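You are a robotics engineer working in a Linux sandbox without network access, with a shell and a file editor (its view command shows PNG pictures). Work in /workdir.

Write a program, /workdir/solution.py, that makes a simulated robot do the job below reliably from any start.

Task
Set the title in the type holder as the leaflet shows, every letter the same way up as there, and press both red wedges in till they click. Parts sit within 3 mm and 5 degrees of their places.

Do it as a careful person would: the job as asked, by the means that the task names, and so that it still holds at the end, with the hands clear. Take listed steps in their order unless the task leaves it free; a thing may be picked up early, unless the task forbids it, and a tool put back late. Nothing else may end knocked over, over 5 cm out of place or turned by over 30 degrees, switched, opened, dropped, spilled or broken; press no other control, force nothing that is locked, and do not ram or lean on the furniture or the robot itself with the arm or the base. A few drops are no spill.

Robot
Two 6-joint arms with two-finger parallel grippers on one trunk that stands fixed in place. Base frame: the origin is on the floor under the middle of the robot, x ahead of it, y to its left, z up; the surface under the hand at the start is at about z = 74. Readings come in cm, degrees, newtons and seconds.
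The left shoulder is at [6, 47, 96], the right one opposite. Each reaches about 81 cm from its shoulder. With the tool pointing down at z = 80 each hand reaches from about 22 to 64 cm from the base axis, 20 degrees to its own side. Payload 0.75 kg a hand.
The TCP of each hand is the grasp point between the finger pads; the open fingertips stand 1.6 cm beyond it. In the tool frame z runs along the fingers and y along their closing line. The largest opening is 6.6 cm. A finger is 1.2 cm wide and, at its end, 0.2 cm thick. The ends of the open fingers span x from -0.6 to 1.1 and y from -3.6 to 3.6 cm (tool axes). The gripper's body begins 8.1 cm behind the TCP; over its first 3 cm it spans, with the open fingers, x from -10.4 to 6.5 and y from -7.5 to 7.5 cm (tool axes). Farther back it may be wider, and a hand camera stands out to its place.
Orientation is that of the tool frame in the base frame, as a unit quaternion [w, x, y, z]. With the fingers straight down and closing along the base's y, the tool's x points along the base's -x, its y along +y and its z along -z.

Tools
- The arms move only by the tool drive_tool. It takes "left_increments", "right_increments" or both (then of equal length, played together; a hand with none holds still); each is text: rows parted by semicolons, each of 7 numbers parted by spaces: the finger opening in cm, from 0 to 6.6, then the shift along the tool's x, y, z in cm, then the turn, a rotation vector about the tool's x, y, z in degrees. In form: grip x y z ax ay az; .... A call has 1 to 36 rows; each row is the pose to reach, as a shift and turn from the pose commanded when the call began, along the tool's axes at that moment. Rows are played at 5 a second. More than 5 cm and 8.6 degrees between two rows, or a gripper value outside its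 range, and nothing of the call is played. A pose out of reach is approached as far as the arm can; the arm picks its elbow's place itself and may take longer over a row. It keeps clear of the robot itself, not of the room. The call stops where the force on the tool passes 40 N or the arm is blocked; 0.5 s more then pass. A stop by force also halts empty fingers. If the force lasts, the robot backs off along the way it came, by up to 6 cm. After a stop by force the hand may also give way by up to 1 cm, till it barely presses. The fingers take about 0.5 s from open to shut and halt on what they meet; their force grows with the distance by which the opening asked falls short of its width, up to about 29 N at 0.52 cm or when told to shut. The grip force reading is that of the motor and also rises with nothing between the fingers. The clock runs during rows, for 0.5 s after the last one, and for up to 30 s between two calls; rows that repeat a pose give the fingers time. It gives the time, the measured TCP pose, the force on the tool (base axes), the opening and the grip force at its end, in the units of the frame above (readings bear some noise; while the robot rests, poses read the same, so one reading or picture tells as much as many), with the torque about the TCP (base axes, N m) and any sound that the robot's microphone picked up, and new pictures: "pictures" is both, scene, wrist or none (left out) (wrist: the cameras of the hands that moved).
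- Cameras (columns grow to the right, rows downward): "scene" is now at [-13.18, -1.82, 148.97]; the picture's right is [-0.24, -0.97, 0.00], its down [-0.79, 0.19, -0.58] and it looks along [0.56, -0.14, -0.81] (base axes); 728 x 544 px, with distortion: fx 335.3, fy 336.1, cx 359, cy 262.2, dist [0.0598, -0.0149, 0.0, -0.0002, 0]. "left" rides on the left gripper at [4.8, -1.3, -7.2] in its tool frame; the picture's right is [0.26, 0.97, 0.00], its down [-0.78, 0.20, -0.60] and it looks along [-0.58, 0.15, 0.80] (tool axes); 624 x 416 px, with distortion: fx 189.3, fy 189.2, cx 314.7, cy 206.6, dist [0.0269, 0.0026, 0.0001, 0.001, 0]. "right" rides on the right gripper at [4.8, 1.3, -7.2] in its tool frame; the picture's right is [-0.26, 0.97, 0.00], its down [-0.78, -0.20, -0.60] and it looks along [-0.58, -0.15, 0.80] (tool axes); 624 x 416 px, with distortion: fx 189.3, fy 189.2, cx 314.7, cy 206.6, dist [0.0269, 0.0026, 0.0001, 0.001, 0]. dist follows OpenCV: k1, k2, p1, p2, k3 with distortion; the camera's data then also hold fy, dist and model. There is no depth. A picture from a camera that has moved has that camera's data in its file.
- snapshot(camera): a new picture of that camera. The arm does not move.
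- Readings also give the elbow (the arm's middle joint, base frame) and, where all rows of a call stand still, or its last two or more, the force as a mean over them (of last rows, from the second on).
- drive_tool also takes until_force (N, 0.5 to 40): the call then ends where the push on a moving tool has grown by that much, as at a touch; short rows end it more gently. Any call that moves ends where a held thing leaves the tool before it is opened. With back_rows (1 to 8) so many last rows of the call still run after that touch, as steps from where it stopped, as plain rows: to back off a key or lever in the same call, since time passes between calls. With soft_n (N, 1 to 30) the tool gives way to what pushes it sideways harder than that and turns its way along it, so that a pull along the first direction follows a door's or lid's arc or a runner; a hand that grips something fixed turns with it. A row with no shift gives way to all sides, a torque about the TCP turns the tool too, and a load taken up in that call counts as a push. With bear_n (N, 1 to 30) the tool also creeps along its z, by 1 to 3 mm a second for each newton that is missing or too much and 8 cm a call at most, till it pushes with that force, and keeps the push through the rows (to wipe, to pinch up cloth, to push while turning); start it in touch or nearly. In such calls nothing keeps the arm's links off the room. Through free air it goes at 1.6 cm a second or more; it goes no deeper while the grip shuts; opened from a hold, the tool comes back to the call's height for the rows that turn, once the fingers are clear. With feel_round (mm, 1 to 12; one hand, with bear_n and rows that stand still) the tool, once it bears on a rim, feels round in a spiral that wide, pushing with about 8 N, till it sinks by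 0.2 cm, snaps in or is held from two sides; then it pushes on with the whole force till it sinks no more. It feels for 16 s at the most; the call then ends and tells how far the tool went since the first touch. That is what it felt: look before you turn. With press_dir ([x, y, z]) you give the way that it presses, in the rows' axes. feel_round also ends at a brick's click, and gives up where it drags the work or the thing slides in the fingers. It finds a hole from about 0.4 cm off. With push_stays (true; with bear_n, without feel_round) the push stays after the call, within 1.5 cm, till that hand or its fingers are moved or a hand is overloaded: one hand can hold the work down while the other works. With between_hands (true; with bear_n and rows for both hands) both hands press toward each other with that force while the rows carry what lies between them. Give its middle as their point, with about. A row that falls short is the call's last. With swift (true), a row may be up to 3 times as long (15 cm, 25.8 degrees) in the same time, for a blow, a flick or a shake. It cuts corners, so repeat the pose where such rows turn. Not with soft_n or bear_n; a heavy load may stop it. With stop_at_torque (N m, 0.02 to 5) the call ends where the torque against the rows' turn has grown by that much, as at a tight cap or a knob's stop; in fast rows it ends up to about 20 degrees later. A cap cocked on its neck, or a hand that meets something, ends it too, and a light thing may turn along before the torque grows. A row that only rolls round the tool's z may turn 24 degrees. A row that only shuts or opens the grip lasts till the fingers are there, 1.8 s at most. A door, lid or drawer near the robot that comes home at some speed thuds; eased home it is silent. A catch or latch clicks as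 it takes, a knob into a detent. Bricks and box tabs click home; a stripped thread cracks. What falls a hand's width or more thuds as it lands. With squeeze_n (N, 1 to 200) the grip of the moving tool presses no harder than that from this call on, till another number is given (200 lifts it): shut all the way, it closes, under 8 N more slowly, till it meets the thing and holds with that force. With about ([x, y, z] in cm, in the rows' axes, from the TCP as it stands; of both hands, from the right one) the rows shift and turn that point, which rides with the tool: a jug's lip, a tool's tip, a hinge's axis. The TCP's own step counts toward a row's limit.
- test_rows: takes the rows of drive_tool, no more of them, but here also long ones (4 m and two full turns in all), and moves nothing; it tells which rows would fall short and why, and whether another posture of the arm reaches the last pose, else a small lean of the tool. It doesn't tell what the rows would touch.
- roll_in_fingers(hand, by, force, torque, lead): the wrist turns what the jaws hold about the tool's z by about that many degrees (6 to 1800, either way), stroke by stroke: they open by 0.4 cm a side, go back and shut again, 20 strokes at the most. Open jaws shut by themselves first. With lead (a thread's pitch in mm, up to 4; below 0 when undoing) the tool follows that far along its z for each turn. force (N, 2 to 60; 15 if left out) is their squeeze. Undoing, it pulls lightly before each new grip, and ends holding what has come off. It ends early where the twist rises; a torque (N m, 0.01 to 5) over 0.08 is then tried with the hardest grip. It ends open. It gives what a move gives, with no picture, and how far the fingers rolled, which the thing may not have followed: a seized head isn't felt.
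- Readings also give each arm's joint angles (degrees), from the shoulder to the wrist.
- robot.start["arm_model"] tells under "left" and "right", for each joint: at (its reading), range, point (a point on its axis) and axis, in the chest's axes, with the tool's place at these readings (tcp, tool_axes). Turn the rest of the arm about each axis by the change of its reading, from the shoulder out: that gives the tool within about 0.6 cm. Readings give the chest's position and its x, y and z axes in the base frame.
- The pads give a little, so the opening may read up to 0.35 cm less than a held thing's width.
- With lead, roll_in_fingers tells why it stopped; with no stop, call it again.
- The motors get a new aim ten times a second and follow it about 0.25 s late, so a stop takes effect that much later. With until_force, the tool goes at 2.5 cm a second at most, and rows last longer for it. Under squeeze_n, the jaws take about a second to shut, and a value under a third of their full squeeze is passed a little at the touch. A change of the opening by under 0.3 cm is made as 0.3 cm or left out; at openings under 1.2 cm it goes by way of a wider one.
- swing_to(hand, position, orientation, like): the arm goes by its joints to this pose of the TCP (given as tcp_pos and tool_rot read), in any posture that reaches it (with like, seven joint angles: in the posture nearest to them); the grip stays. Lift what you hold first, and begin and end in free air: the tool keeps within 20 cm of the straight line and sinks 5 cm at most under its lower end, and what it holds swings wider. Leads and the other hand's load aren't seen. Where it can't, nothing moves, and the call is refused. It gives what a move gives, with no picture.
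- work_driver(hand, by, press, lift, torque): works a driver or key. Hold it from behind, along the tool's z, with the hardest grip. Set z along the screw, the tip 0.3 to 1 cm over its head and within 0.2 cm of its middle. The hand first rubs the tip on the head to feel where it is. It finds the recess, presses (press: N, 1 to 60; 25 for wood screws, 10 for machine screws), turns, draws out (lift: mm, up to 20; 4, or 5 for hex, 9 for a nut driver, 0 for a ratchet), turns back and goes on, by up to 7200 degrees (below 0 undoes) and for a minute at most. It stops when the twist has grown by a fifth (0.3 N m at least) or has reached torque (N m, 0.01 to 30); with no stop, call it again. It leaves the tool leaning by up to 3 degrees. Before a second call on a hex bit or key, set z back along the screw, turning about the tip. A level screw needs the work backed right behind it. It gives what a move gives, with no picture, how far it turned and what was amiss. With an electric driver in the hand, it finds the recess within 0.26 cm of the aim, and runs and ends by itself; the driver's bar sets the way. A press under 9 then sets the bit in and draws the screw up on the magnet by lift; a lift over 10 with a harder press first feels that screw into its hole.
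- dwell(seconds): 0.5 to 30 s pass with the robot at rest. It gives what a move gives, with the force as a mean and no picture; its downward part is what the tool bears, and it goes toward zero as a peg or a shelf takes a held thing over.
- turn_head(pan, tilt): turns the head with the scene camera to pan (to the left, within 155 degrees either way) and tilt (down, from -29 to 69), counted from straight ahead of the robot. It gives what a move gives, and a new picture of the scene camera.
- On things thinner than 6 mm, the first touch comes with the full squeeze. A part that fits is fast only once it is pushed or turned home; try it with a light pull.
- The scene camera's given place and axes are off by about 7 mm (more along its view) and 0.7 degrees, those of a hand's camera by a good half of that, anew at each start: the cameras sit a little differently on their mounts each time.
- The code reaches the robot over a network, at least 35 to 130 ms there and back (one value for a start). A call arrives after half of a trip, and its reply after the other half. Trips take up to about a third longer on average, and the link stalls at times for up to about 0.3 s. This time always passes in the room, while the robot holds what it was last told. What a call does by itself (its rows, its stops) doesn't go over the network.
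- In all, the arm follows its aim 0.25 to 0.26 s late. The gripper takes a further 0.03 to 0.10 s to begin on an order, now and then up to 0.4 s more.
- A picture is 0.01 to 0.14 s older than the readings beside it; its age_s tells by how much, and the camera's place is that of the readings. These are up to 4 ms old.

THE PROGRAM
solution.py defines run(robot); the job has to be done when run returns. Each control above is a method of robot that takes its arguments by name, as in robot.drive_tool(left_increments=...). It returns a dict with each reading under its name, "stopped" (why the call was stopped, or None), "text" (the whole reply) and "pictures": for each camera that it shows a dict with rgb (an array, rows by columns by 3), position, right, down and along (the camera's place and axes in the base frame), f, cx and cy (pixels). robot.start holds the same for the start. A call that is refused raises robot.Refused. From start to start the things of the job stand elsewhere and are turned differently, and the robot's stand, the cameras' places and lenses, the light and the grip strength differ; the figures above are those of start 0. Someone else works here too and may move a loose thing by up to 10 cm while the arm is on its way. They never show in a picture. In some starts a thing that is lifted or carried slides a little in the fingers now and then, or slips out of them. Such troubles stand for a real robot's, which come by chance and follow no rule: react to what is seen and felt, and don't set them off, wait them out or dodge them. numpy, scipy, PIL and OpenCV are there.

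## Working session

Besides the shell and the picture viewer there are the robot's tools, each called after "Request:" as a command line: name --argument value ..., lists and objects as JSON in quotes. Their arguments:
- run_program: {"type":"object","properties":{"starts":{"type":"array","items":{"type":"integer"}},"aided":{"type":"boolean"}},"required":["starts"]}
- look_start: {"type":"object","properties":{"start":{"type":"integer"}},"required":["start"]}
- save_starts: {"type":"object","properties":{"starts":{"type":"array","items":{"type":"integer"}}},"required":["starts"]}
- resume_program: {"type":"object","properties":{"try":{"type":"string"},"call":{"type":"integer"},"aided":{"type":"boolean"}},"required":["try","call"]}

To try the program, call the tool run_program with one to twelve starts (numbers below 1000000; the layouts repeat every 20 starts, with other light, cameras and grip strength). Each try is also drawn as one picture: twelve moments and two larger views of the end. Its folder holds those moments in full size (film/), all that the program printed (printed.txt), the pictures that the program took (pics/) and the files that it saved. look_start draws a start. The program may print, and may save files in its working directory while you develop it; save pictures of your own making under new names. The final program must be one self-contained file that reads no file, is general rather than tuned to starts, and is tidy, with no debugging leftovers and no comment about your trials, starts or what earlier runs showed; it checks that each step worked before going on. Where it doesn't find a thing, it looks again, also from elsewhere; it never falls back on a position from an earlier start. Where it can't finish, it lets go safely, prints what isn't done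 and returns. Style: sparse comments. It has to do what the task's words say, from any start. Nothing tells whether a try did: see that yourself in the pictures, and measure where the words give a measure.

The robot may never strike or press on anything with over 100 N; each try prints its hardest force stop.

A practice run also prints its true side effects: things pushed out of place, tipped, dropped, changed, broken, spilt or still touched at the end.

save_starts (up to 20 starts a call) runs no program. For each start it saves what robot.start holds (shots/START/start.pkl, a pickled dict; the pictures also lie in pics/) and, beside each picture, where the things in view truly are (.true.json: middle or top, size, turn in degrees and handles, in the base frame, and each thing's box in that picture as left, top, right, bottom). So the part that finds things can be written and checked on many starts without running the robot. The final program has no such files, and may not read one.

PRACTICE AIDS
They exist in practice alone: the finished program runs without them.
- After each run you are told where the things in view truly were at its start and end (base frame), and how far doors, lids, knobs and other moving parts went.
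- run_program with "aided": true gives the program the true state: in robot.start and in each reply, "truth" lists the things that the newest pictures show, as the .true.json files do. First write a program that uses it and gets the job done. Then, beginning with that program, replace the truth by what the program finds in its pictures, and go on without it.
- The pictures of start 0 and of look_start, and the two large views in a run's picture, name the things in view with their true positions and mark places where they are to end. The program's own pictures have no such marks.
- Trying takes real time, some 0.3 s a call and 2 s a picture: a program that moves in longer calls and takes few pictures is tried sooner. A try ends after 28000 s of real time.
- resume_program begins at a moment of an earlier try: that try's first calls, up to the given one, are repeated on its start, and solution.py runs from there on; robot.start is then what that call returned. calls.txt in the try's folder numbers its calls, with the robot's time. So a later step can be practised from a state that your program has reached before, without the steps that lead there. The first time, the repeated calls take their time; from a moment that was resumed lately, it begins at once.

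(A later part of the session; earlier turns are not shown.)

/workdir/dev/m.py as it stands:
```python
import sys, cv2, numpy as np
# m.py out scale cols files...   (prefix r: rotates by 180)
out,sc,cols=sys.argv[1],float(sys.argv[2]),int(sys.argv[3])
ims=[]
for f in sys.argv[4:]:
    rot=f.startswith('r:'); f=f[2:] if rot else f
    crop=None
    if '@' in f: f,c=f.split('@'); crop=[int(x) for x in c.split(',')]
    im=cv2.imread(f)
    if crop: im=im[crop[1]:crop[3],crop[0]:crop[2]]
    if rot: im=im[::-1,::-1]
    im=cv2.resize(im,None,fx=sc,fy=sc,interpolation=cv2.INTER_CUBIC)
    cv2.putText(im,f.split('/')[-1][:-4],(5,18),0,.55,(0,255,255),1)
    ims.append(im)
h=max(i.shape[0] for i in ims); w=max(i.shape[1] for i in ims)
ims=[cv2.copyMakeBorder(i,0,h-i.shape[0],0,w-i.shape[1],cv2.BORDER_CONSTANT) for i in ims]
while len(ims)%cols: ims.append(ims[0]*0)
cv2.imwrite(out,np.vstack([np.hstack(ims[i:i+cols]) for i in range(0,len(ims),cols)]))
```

View /workdir/v/a.png

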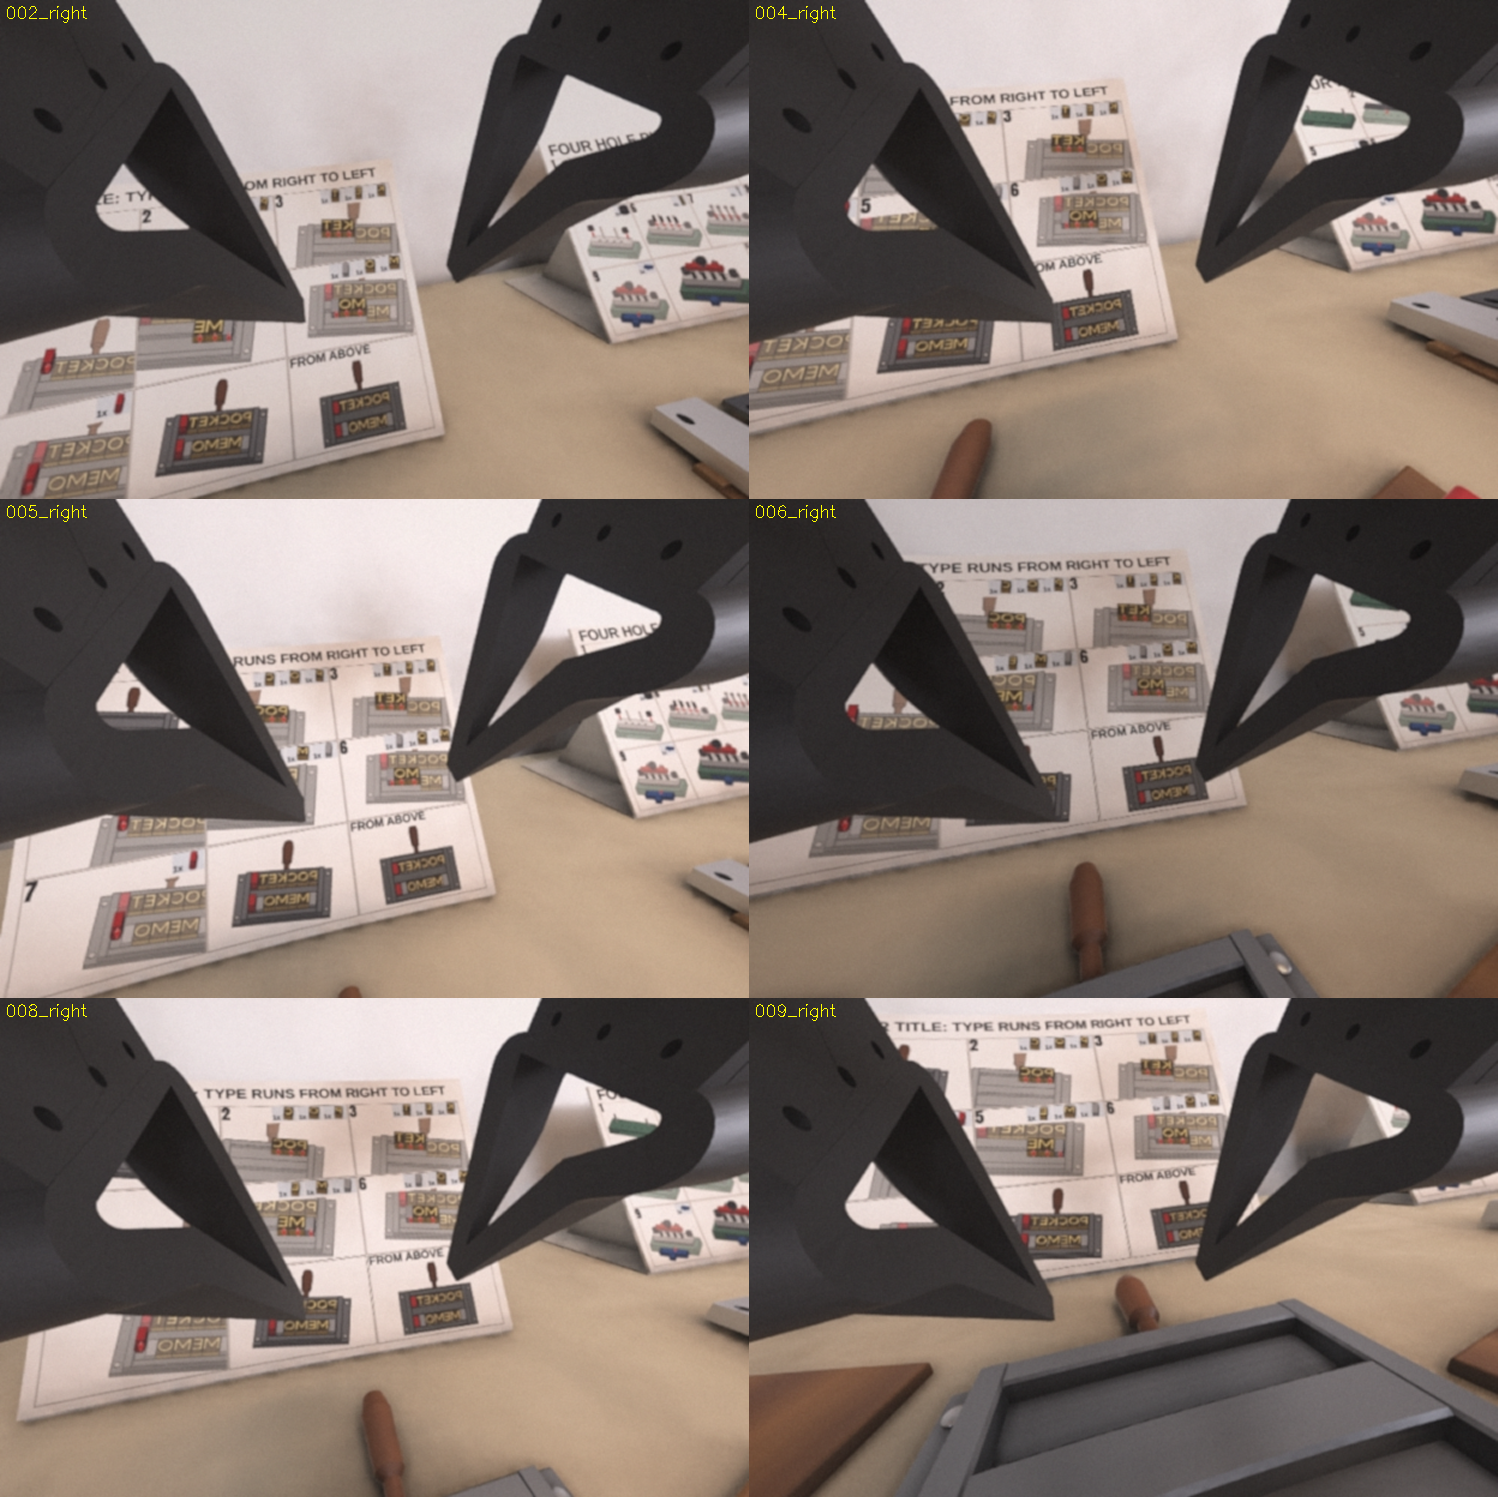

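View /workdir/v/b.png

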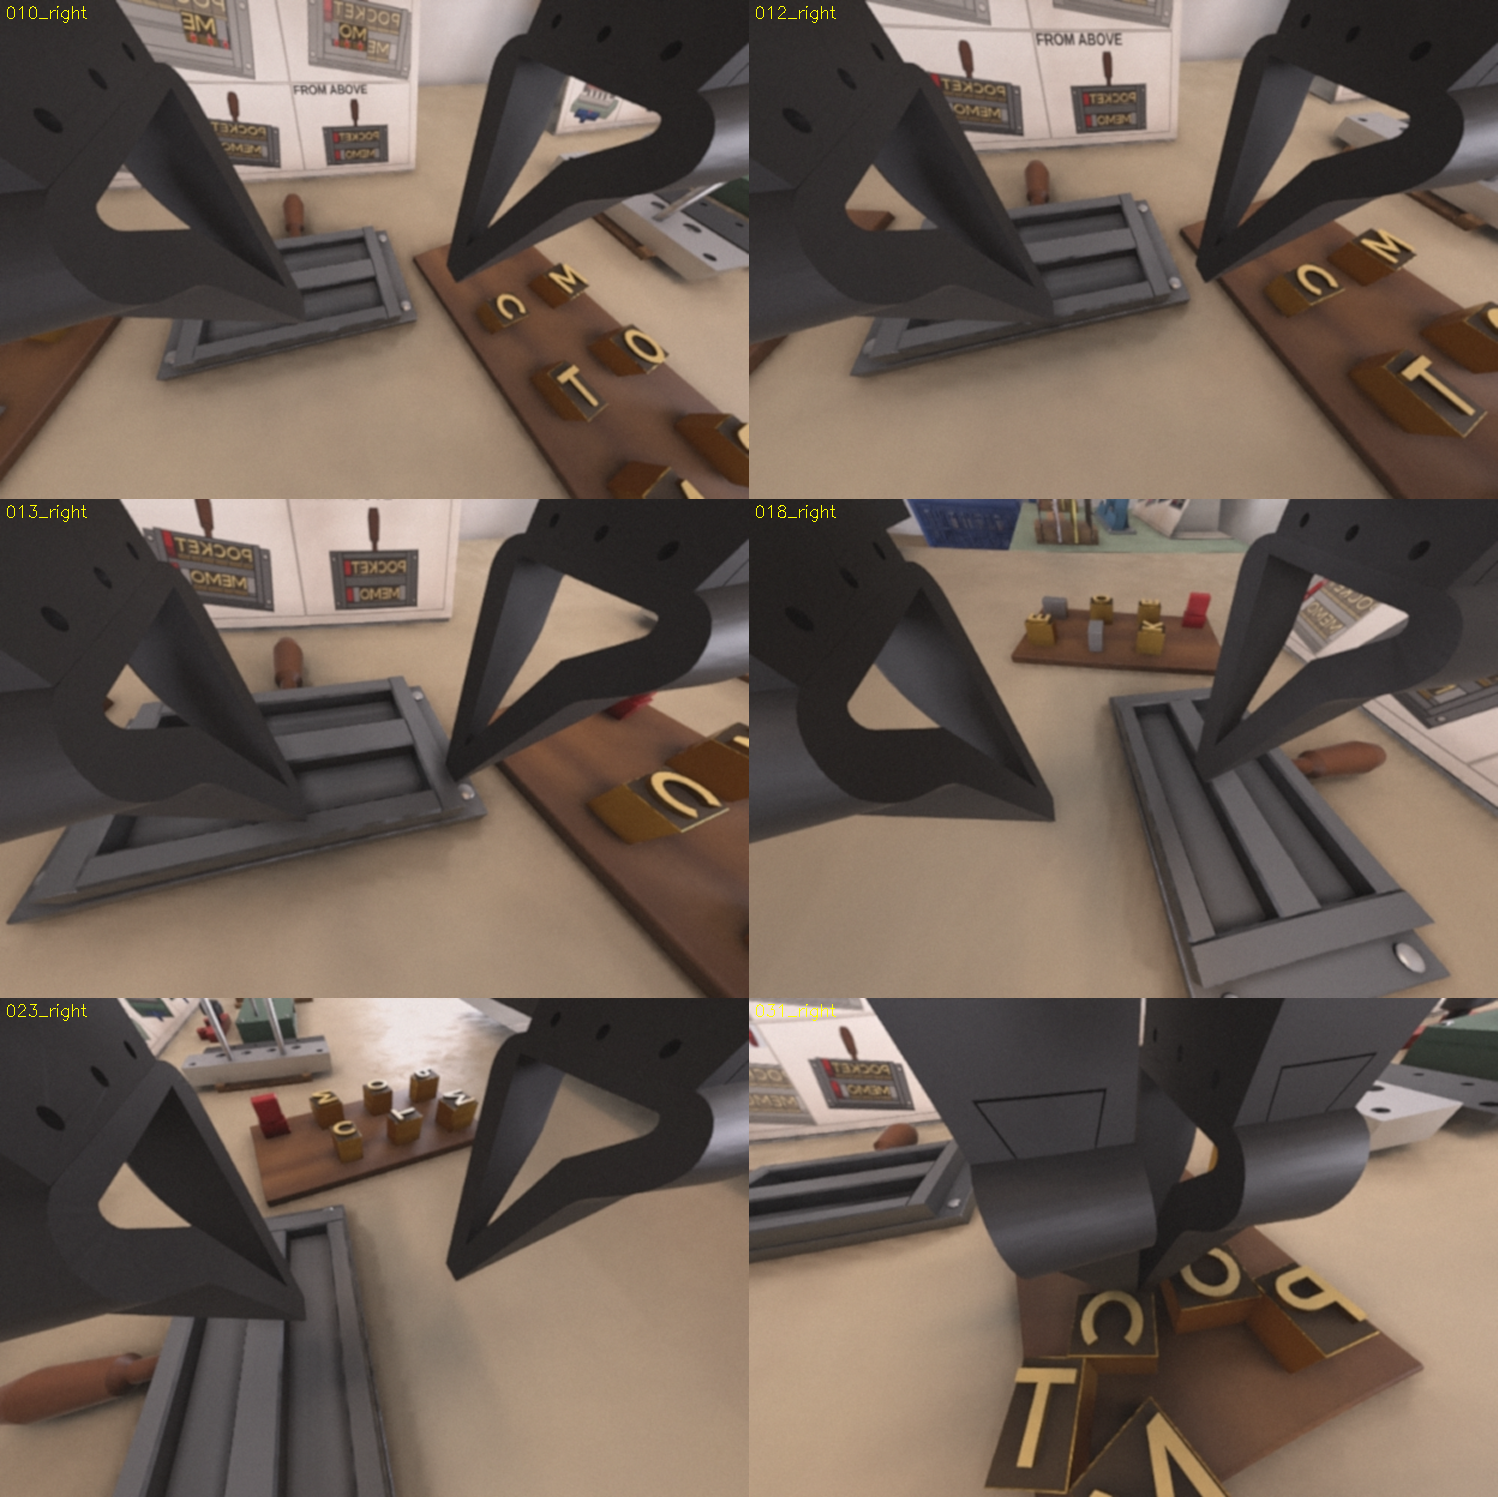

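```bash
cd /workdir; P=runs/002_start0/pics; python3 dev/m.py v/a.png 4 2 r:$P/013_right.png@330,300,520,416 r:$P/013_right.png@230,300,420,416 r:$P/005_right.png@390,5,580,140 r:$P/023_right.png@220,240,430,370 r:$P/009_right.png@220,260,450,410  r:$P/018_right.png@220,260,420,360
```

```text
(no output)
```

View /workdir/v/a.png

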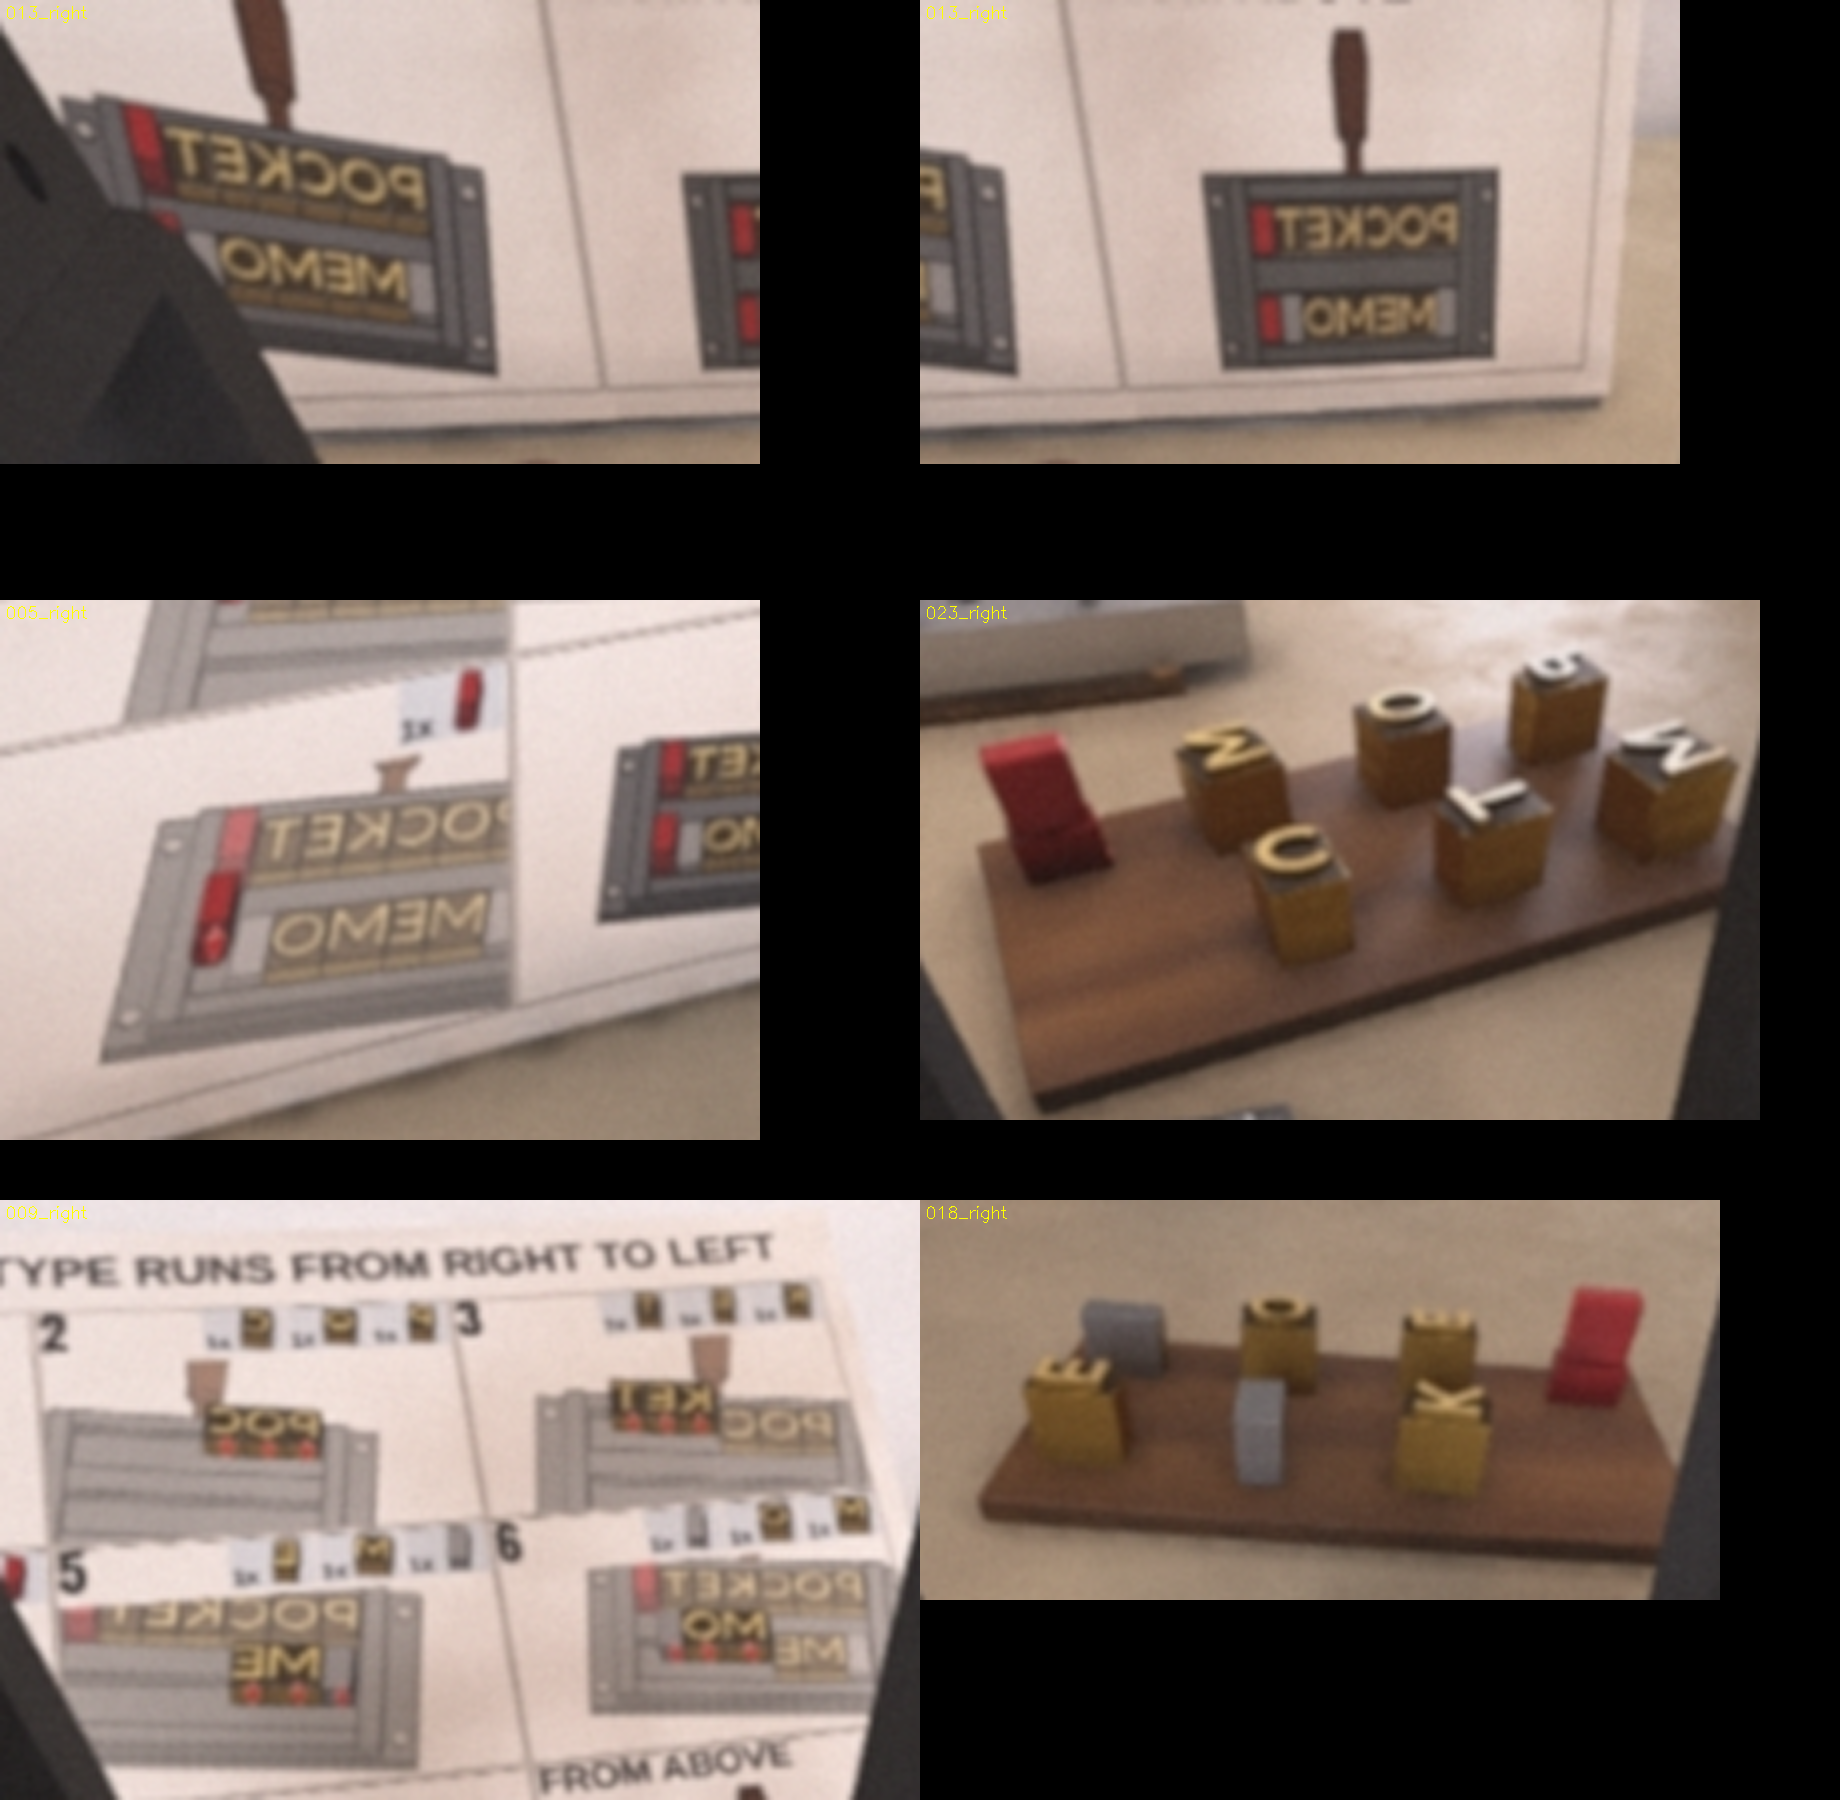

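```bash
cd /workdir; ls runs/002_start0/film; python3 -c "
import cv2,glob
for f in sorted(glob.glob('runs/002_start0/film/*.png'))[:3]+['runs/002_start0/film.png']: print(f,cv2.imread(f).shape)"
```

```text
00_0s.png
01_6s.png
02_13s.png
03_19s.png
04_25s.png
05_30s.png
06_30s.png
07_36s.png
08_41s.png
09_48s.png
10_50s.png
11_54s.png
runs/002_start0/film/00_0s.png (400, 640, 3)
runs/002_start0/film/01_6s.png (400, 640, 3)
runs/002_start0/film/02_13s.png (400, 640, 3)
runs/002_start0/film.png (1000, 1280, 3)
```

View /workdir/runs/002_start0/film.png

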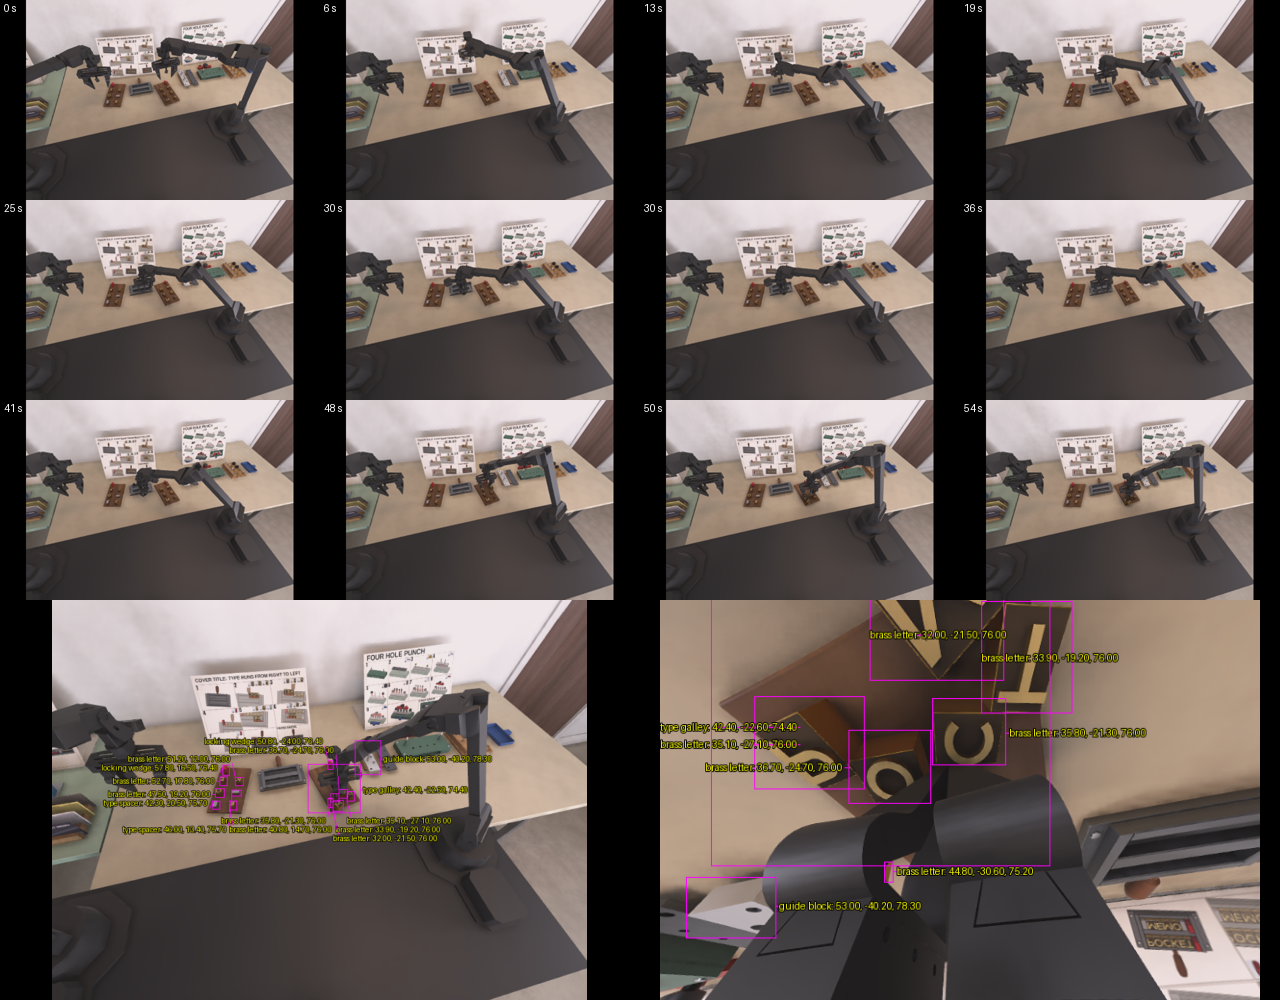

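```bash
cd /workdir; P=runs/002_start0/pics; python3 dev/m.py v/a.png 1.3 2 r:$P/030_right.png r:$P/029_right.png; python3 dev/m.py v/b.png 4 3 shots/5/pics/000_scene.png@460,0,610,180 shots/2/pics/000_scene.png@300,130,450,260 $P/029_scene.png@310,170,460,300; cat $P/030_right.json
```

```text
{"position": [33.42, -21.22, 84.1], "right": [0.2215, 0.9632, 0.1523], "down": [0.7041, -0.266, 0.6584], "along": [0.6747, -0.0387, -0.7371], "f": 189.3, "cx": 314.7, "cy": 206.6, "fy": 189.2, "dist": [0.0269, 0.0026, 0.0001, 0.001, 0], "model": "radial", "age_s": 0.035}
```

View /workdir/v/a.png

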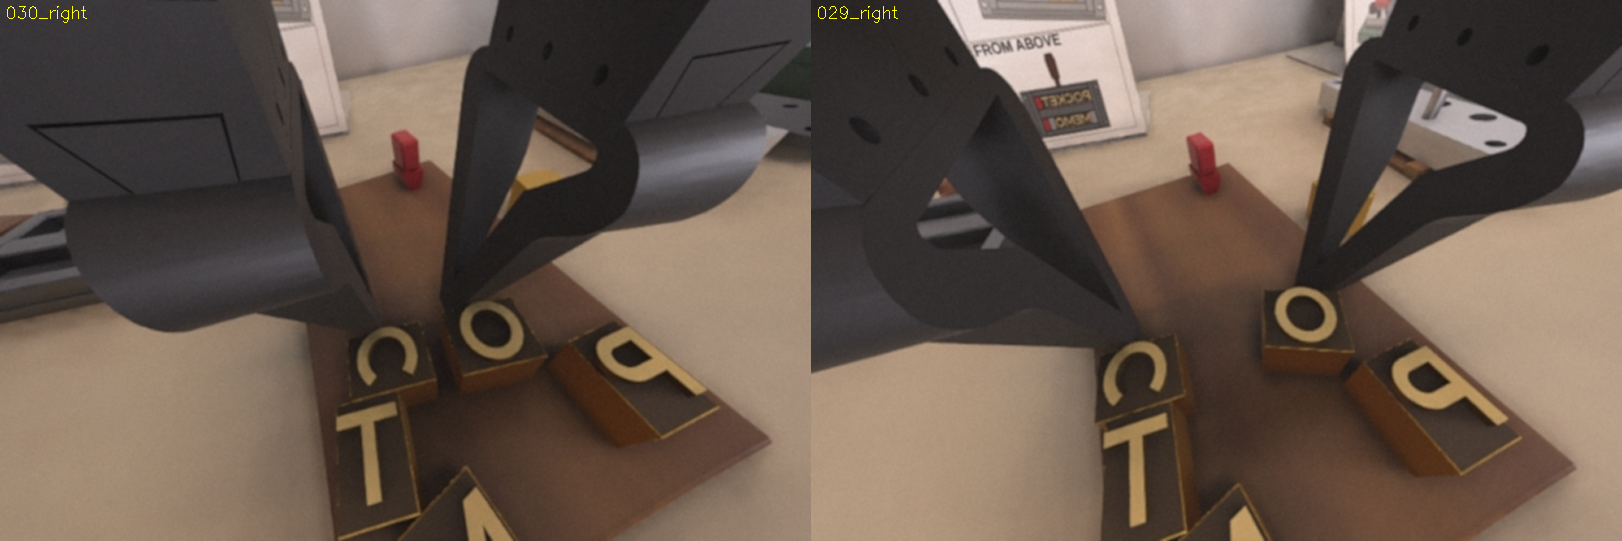

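View /workdir/v/b.png

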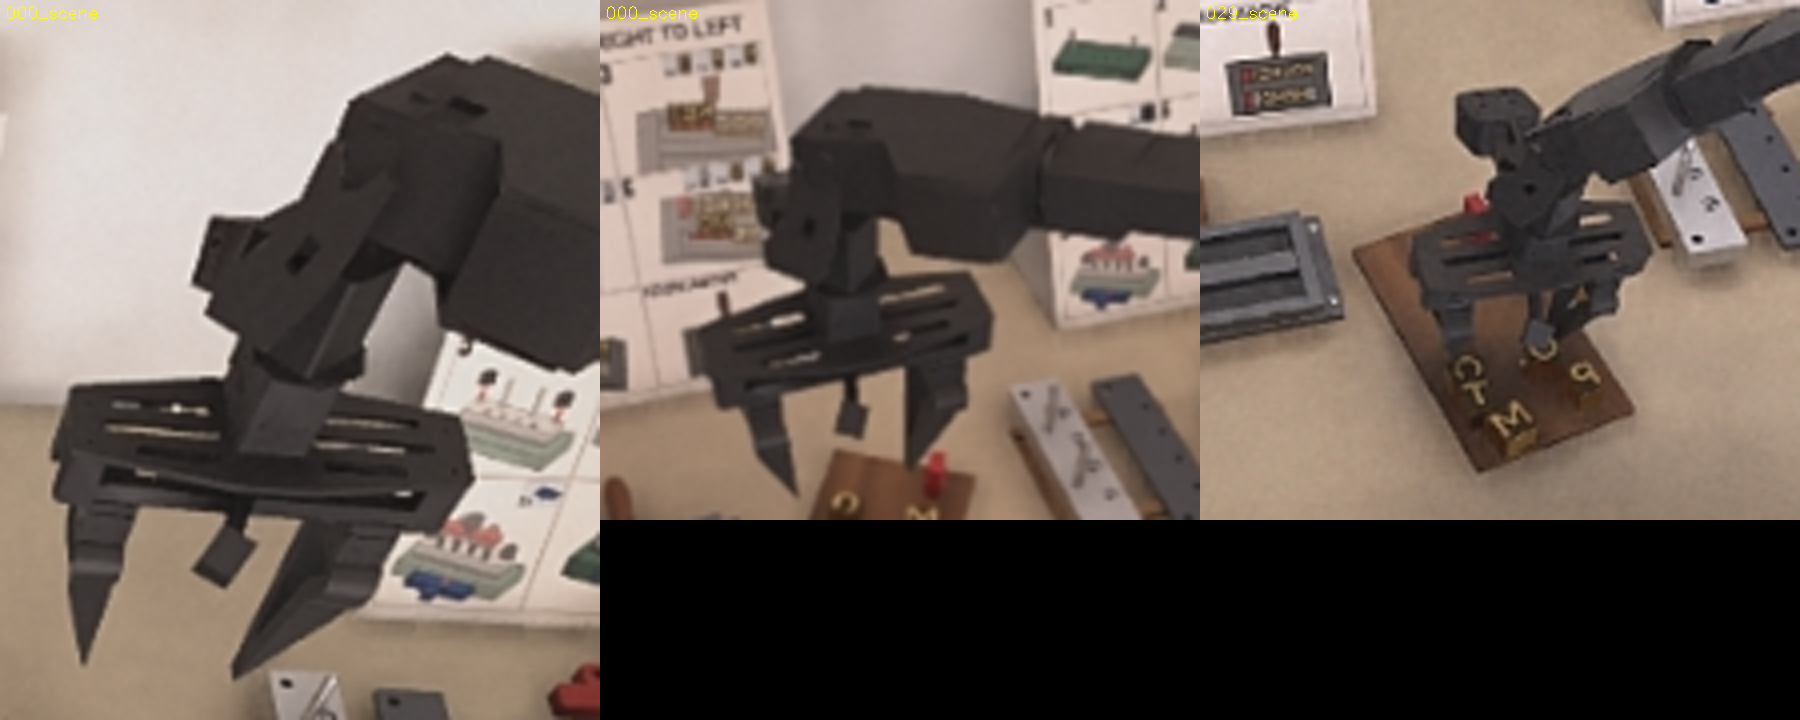

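```bash
cd /workdir; cat > dev/lib0.py <<'E'
import numpy as np, pickle, time, os, sys, cv2
from scipy.spatial.transform import Rotation as Rot
np.set_printoptions(suppress=True,linewidth=200)
def quat(q): return Rot.from_quat([q[1],q[2],q[3],q[0]]).as_matrix()
def rv(v): return Rot.from_rotvec(np.radians(v)).as_matrix()
def logr(R): return Rot.from_matrix(R).as_rotvec(degrees=True)
def pose(p=(0,0,0),R=np.eye(3)):
    T=np.eye(4); T[:3,:3]=R; T[:3,3]=p; return T
inv=np.linalg.inv
DOWN=np.diag([-1.,1,-1])
def tool(yaw,lean): return rv([0,0,yaw])@DOWN@rv([0,lean,0])
J=[0,1,3,4,5,6]
class Kin:
    def __init__(s,start,side):
        m=start['arm_model'][side]
        s.at=np.array(m['at'])[J]; s.pt=np.array(m['point'])[J]+[0,0,96.]; s.ax=np.array(m['axis'])[J]
        s.ax/=np.linalg.norm(s.ax,axis=1)[:,None]
        s.range=np.array(m['range'])[J]
        s.T0=pose(np.array(m['tcp'])+[0,0,96.],Rot.from_matrix(np.array(m['tool_axes']).T).as_matrix())
    def fk(s,q,jac=False):
        T=np.eye(4); A=[];P=[]
        for a,p,d in zip(s.ax,s.pt,q-s.at):
            A.append(T[:3,:3]@a); P.append(T[:3,:3]@p+T[:3,3])
            R=cv2.Rodrigues(a*np.radians(d))[0]; T=T@pose(p-R@p,R)
        T=T@s.T0
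        if not jac: return T
        A=np.array(A)
        return T,np.vstack([np.radians(np.cross(A,T[:3,3]-np.array(P))).T,A.T])
    def ik(s,T,q):
        q=np.array(q,float)
        for i in range(60):
            F,Jm=s.fk(q,True)
            e=np.r_[T[:3,3]-F[:3,3],logr(T[:3,:3]@F[:3,:3].T)]
            if np.abs(e).max()<1e-4: return q
            d=np.linalg.solve(Jm.T@Jm+1e-6*np.eye(6),Jm.T@e)
            q+=d*min(1,20/np.abs(d).max()); q[2]=max(q[2],14)
        return None
LOG=[]
class Arm:
    def __init__(s,robot,side):
        s.r=robot; s.side=side; s.last=robot.start; s.kin=Kin(robot.start,side)
        s.cmd=s.read(); s.grip=6.6
    def read(s): return pose(s.last[s.side+'_tcp_pos'],quat(s.last[s.side+'_tool_rot']))
    def q(s): return np.array(s.last[s.side+'_joint angles'])[J]
    def note(s,tag):
        M=s.read(); qc=s.kin.ik(s.cmd,s.q())
        extra=[(k,v) for k,v in s.last.items() if ' ' in k and not any(w in k for w in ('joint angles','chest','head pan','mean force','joints allow'))]
        print(tag,s.side[0],'t',s.last['time_s'],'cmd',s.cmd[:3,3].round(2),'err',(M-s.cmd)[:3,3].round(2),'dq',None if qc is None else (s.q()-qc).round(1),'F',s.last[s.side+'_ft_force'],'g',s.last[s.side+'_finger_gap'],s.last['stopped'] or '',extra or '')
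        LOG.append(dict(tag=tag,side=s.side,cmd=s.cmd.copy(),qc=qc,reply=s.last))
    def swing(s,T,tag=''):
        q=s.kin.ik(T,s.q()); assert q is not None
        x,y,z,w=Rot.from_matrix(T[:3,:3]).as_quat()
        s.last=s.r.swing_to(hand=s.side,position=[float(v) for v in T[:3,3]],orientation=[float(v) for v in (w,x,y,z)],like=[float(v) for v in np.insert(q,2,0)])
        s.cmd=T.copy(); s.note('swing'+tag)
    def go(s,T,grip=None,step=2.0,turn=6,hold=2,pictures=None,tag='',**kw):
        if grip is not None: s.grip=grip
        if s.kin.ik(T,s.q()) is None: print('unreachable',T[:3,3]); return
        D=inv(s.cmd)@T; d=D[:3,3]; a=logr(D[:3,:3])
        n=int(max(1,np.ceil(np.linalg.norm(d)/step),np.ceil(np.linalg.norm(a)/turn)))
        n=min(n,36-hold)
        rows=['%.2f '%s.grip+' '.join('%.4f'%v for v in np.r_[d,a]*min(1,(i+1)/n)) for i in range(n+hold)]
        if pictures: kw['pictures']=pictures
        s.last=s.r.drive_tool(**{s.side+'_increments':';'.join(rows)},**kw)
        s.cmd=T.copy()
        s.note(tag)
        if s.last['stopped'] or 'out of reach' in s.last['text']: s.cmd=s.read()
        return s.last
E
cat > dev/ex2.py <<'E'
def run(robot):
    rng=np.random.default_rng(1)
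    A={s:Arm(robot,s) for s in ('left','right')}
    park=lambda sg:pose([32,sg*28,95],tool(sg*45,0))
    for s,sg in (('left',1),('right',-1)): A[s].go(park(sg),step=3); A[s].swing(park(sg))
    for s,sg in (('right',-1),('left',1)):
        a=A[s]
        gy=15 if sg>0 else -23
        for x,z,lean,yaw in ((44,92,25,90),(42,85,30,90),(50,84,30,90),(46,83,30,60),(46,88,-10,10)):
            a.go(pose([x,gy,z],tool(sg*yaw,lean)),grip=4,pictures='wrist',tag='galley')
        a.go(pose([46,sg*8,88],tool(sg*90,30)))
        for x,y,z,lean,yaw in ((47,3,88,30,90),(46,-1,84,35,90),(49,2,81,30,90),(46,0,80.5,30,90),(44,-2,82,35,90),(43,5,82,15,90),(46,5,83,35,120),(42,0,83,35,60),(40,3,84,-10,0),(42,-1,82,-20,-30)):
            a.go(pose([x,-3.3*(sg<0)+sg*y,z],tool(sg*yaw,lean)),grip=2.5 if z<82 else 5,pictures='wrist',tag='holder')
        T=pose([47,-3.3*(sg<0)+sg*2,82],tool(sg*90,30))
        a.go(T,grip=4)
        for i in range(24):
            U=T.copy(); U[:3,3]+=rng.normal(size=3)*(0.6 if i<12 else 0.2)
            a.go(U,tag='small',pictures='wrist' if i%2 else None,hold=1)
        a.last=robot.dwell(seconds=5); a.note('dwell')
        a.go(pose([46,sg*8,90],tool(sg*90,30)))
        a.go(park(sg))
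    A['right'].go(pose([33,-5,88],tool(0,0)),grip=2.5)
    A['left'].go(pose([33,12,90],tool(-90,-35)),grip=6.6,pictures='wrist',tag='side')
    A['right'].go(pose([33,-5,88],tool(-90,0)))
    A['left'].go(pose([33,12,90],tool(-90,-35)),grip=6.6,pictures='both',tag='side')
    pickle.dump(LOG,open('log.pkl','wb'))
E
cat dev/lib0.py dev/ex2.py > solution.py
python3 -c "
import sys; sys.path.insert(0,'dev')
from lib0 import *
s=pickle.load(open('shots/0/start.pkl','rb'))
for side,sg in (('right',-1),('left',1)):
    k=Kin(s,side); q=k.at
    for x,y,z,lean,yaw in ((47,3,88,30,90),(46,-1,84,35,90),(49,2,81,30,90),(46,0,80.5,30,90),(44,-2,82,35,90),(43,5,82,15,90),(46,5,83,35,120),(42,0,83,35,60),(40,3,84,-10,0),(42,-1,82,-20,-30)):
        T=pose([x,-3.3*(sg<0)+sg*y,z],tool(sg*yaw,lean)); r=k.ik(T,q); print(side,T[:3,3],T[:3,2].round(2),T[:3,0].round(2),None if r is None else r.round(0))
print(tool(-90,-35).round(2), Kin(s,'left').ik(pose([33,12,90],tool(-90,-35)),Kin(s,'left').at))
"
```

```text
right [47.  -6.3 88. ] [-0.    0.5  -0.87] [-0.    0.87  0.5 ] [ 37.  38.  73.  30.  54. 112.]
right [46.  -2.3 84. ] [-0.    0.57 -0.82] [-0.    0.82  0.57] [ 40.  44.  72.  38.  46. 107.]
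right [49.  -5.3 81. ] [-0.    0.5  -0.87] [-0.    0.87  0.5 ] [ 36.  49.  67.  32.  50. 109.]
right [46.  -3.3 80.5] [-0.    0.5  -0.87] [-0.    0.87  0.5 ] [ 40.  47.  72.  32.  46. 110.]
right [44.  -1.3 82. ] [-0.    0.57 -0.82] [-0.    0.82  0.57] [ 42.  44.  76.  40.  42. 106.]
right [43.  -8.3 82. ] [-0.    0.26 -0.97] [-0.    0.97  0.26] [ 42.  39.  79.  14.  52. 124.]
right [46.  -8.3 83. ] [ 0.29  0.5  -0.82] [0.41 0.71 0.57] [ 40.  33.  96.  33.  21. 133.]
right [42.  -3.3 83. ] [-0.29  0.5  -0.82] [-0.41  0.71  0.57] [39. 48. 66. 39. 65. 83.]
right [40.  -6.3 84. ] [ 0.17  0.   -0.98] [-0.98  0.   -0.17] [53. 39. 75. -9. 61. 57.]
right [42.  -2.3 82. ] [ 0.3   0.17 -0.94] [-0.81 -0.47 -0.34] [ 54.  42.  75. -11.  45.  31.]
left [47.  3. 88.] [-0.   -0.5  -0.87] [-0.   -0.87  0.5 ] [ 40.  42.  65.  28.  56. 117.]
left [46. -1. 84.] [-0.   -0.57 -0.82] [-0.   -0.82  0.57] [ 42.  48.  64.  35.  48. 113.]
left [49.  2. 81.] [-0.   -0.5  -0.87] [-0.   -0.87  0.5 ] [ 39.  53.  59.  29.  52. 114.]
left [46.   0.  80.5] [-0.   -0.5  -0.87] [-0.   -0.87  0.5 ] [ 43.  51.  63.  29.  48. 116.]
left [44. -2. 82.] [-0.   -0.57 -0.82] [-0.   -0.82  0.57] [ 45.  48.  67.  36.  44. 113.]
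left [43.  5. 82.] [-0.   -0.26 -0.97] [-0.   -0.97  0.26] [ 45.  43.  71.  13.  55. 128.]
left [46.  5. 83.] [ 0.29 -0.5  -0.82] [ 0.41 -0.71  0.57] [ 43.  36.  89.  26.  23. 142.]
left [42.  0. 83.] [-0.29 -0.5  -0.82] [-0.41 -0.71  0.57] [42. 53. 56. 37. 68. 88.]
left [40.  3. 84.] [ 0.17  0.   -0.98] [-0.98  0.   -0.17] [55. 44. 65. -9. 66. 59.]
left [42. -1. 82.] [ 0.3  -0.17 -0.94] [-0.81  0.47 -0.34] [ 56.  47.  65. -11.  50.  32.]
[[-0.    1.    0.  ]
 [ 0.82  0.   -0.57]
 [-0.57  0.   -0.82]] [ 41.08880373  11.33742765 115.25003863  44.87412798  37.73098986 -81.48293761]
```

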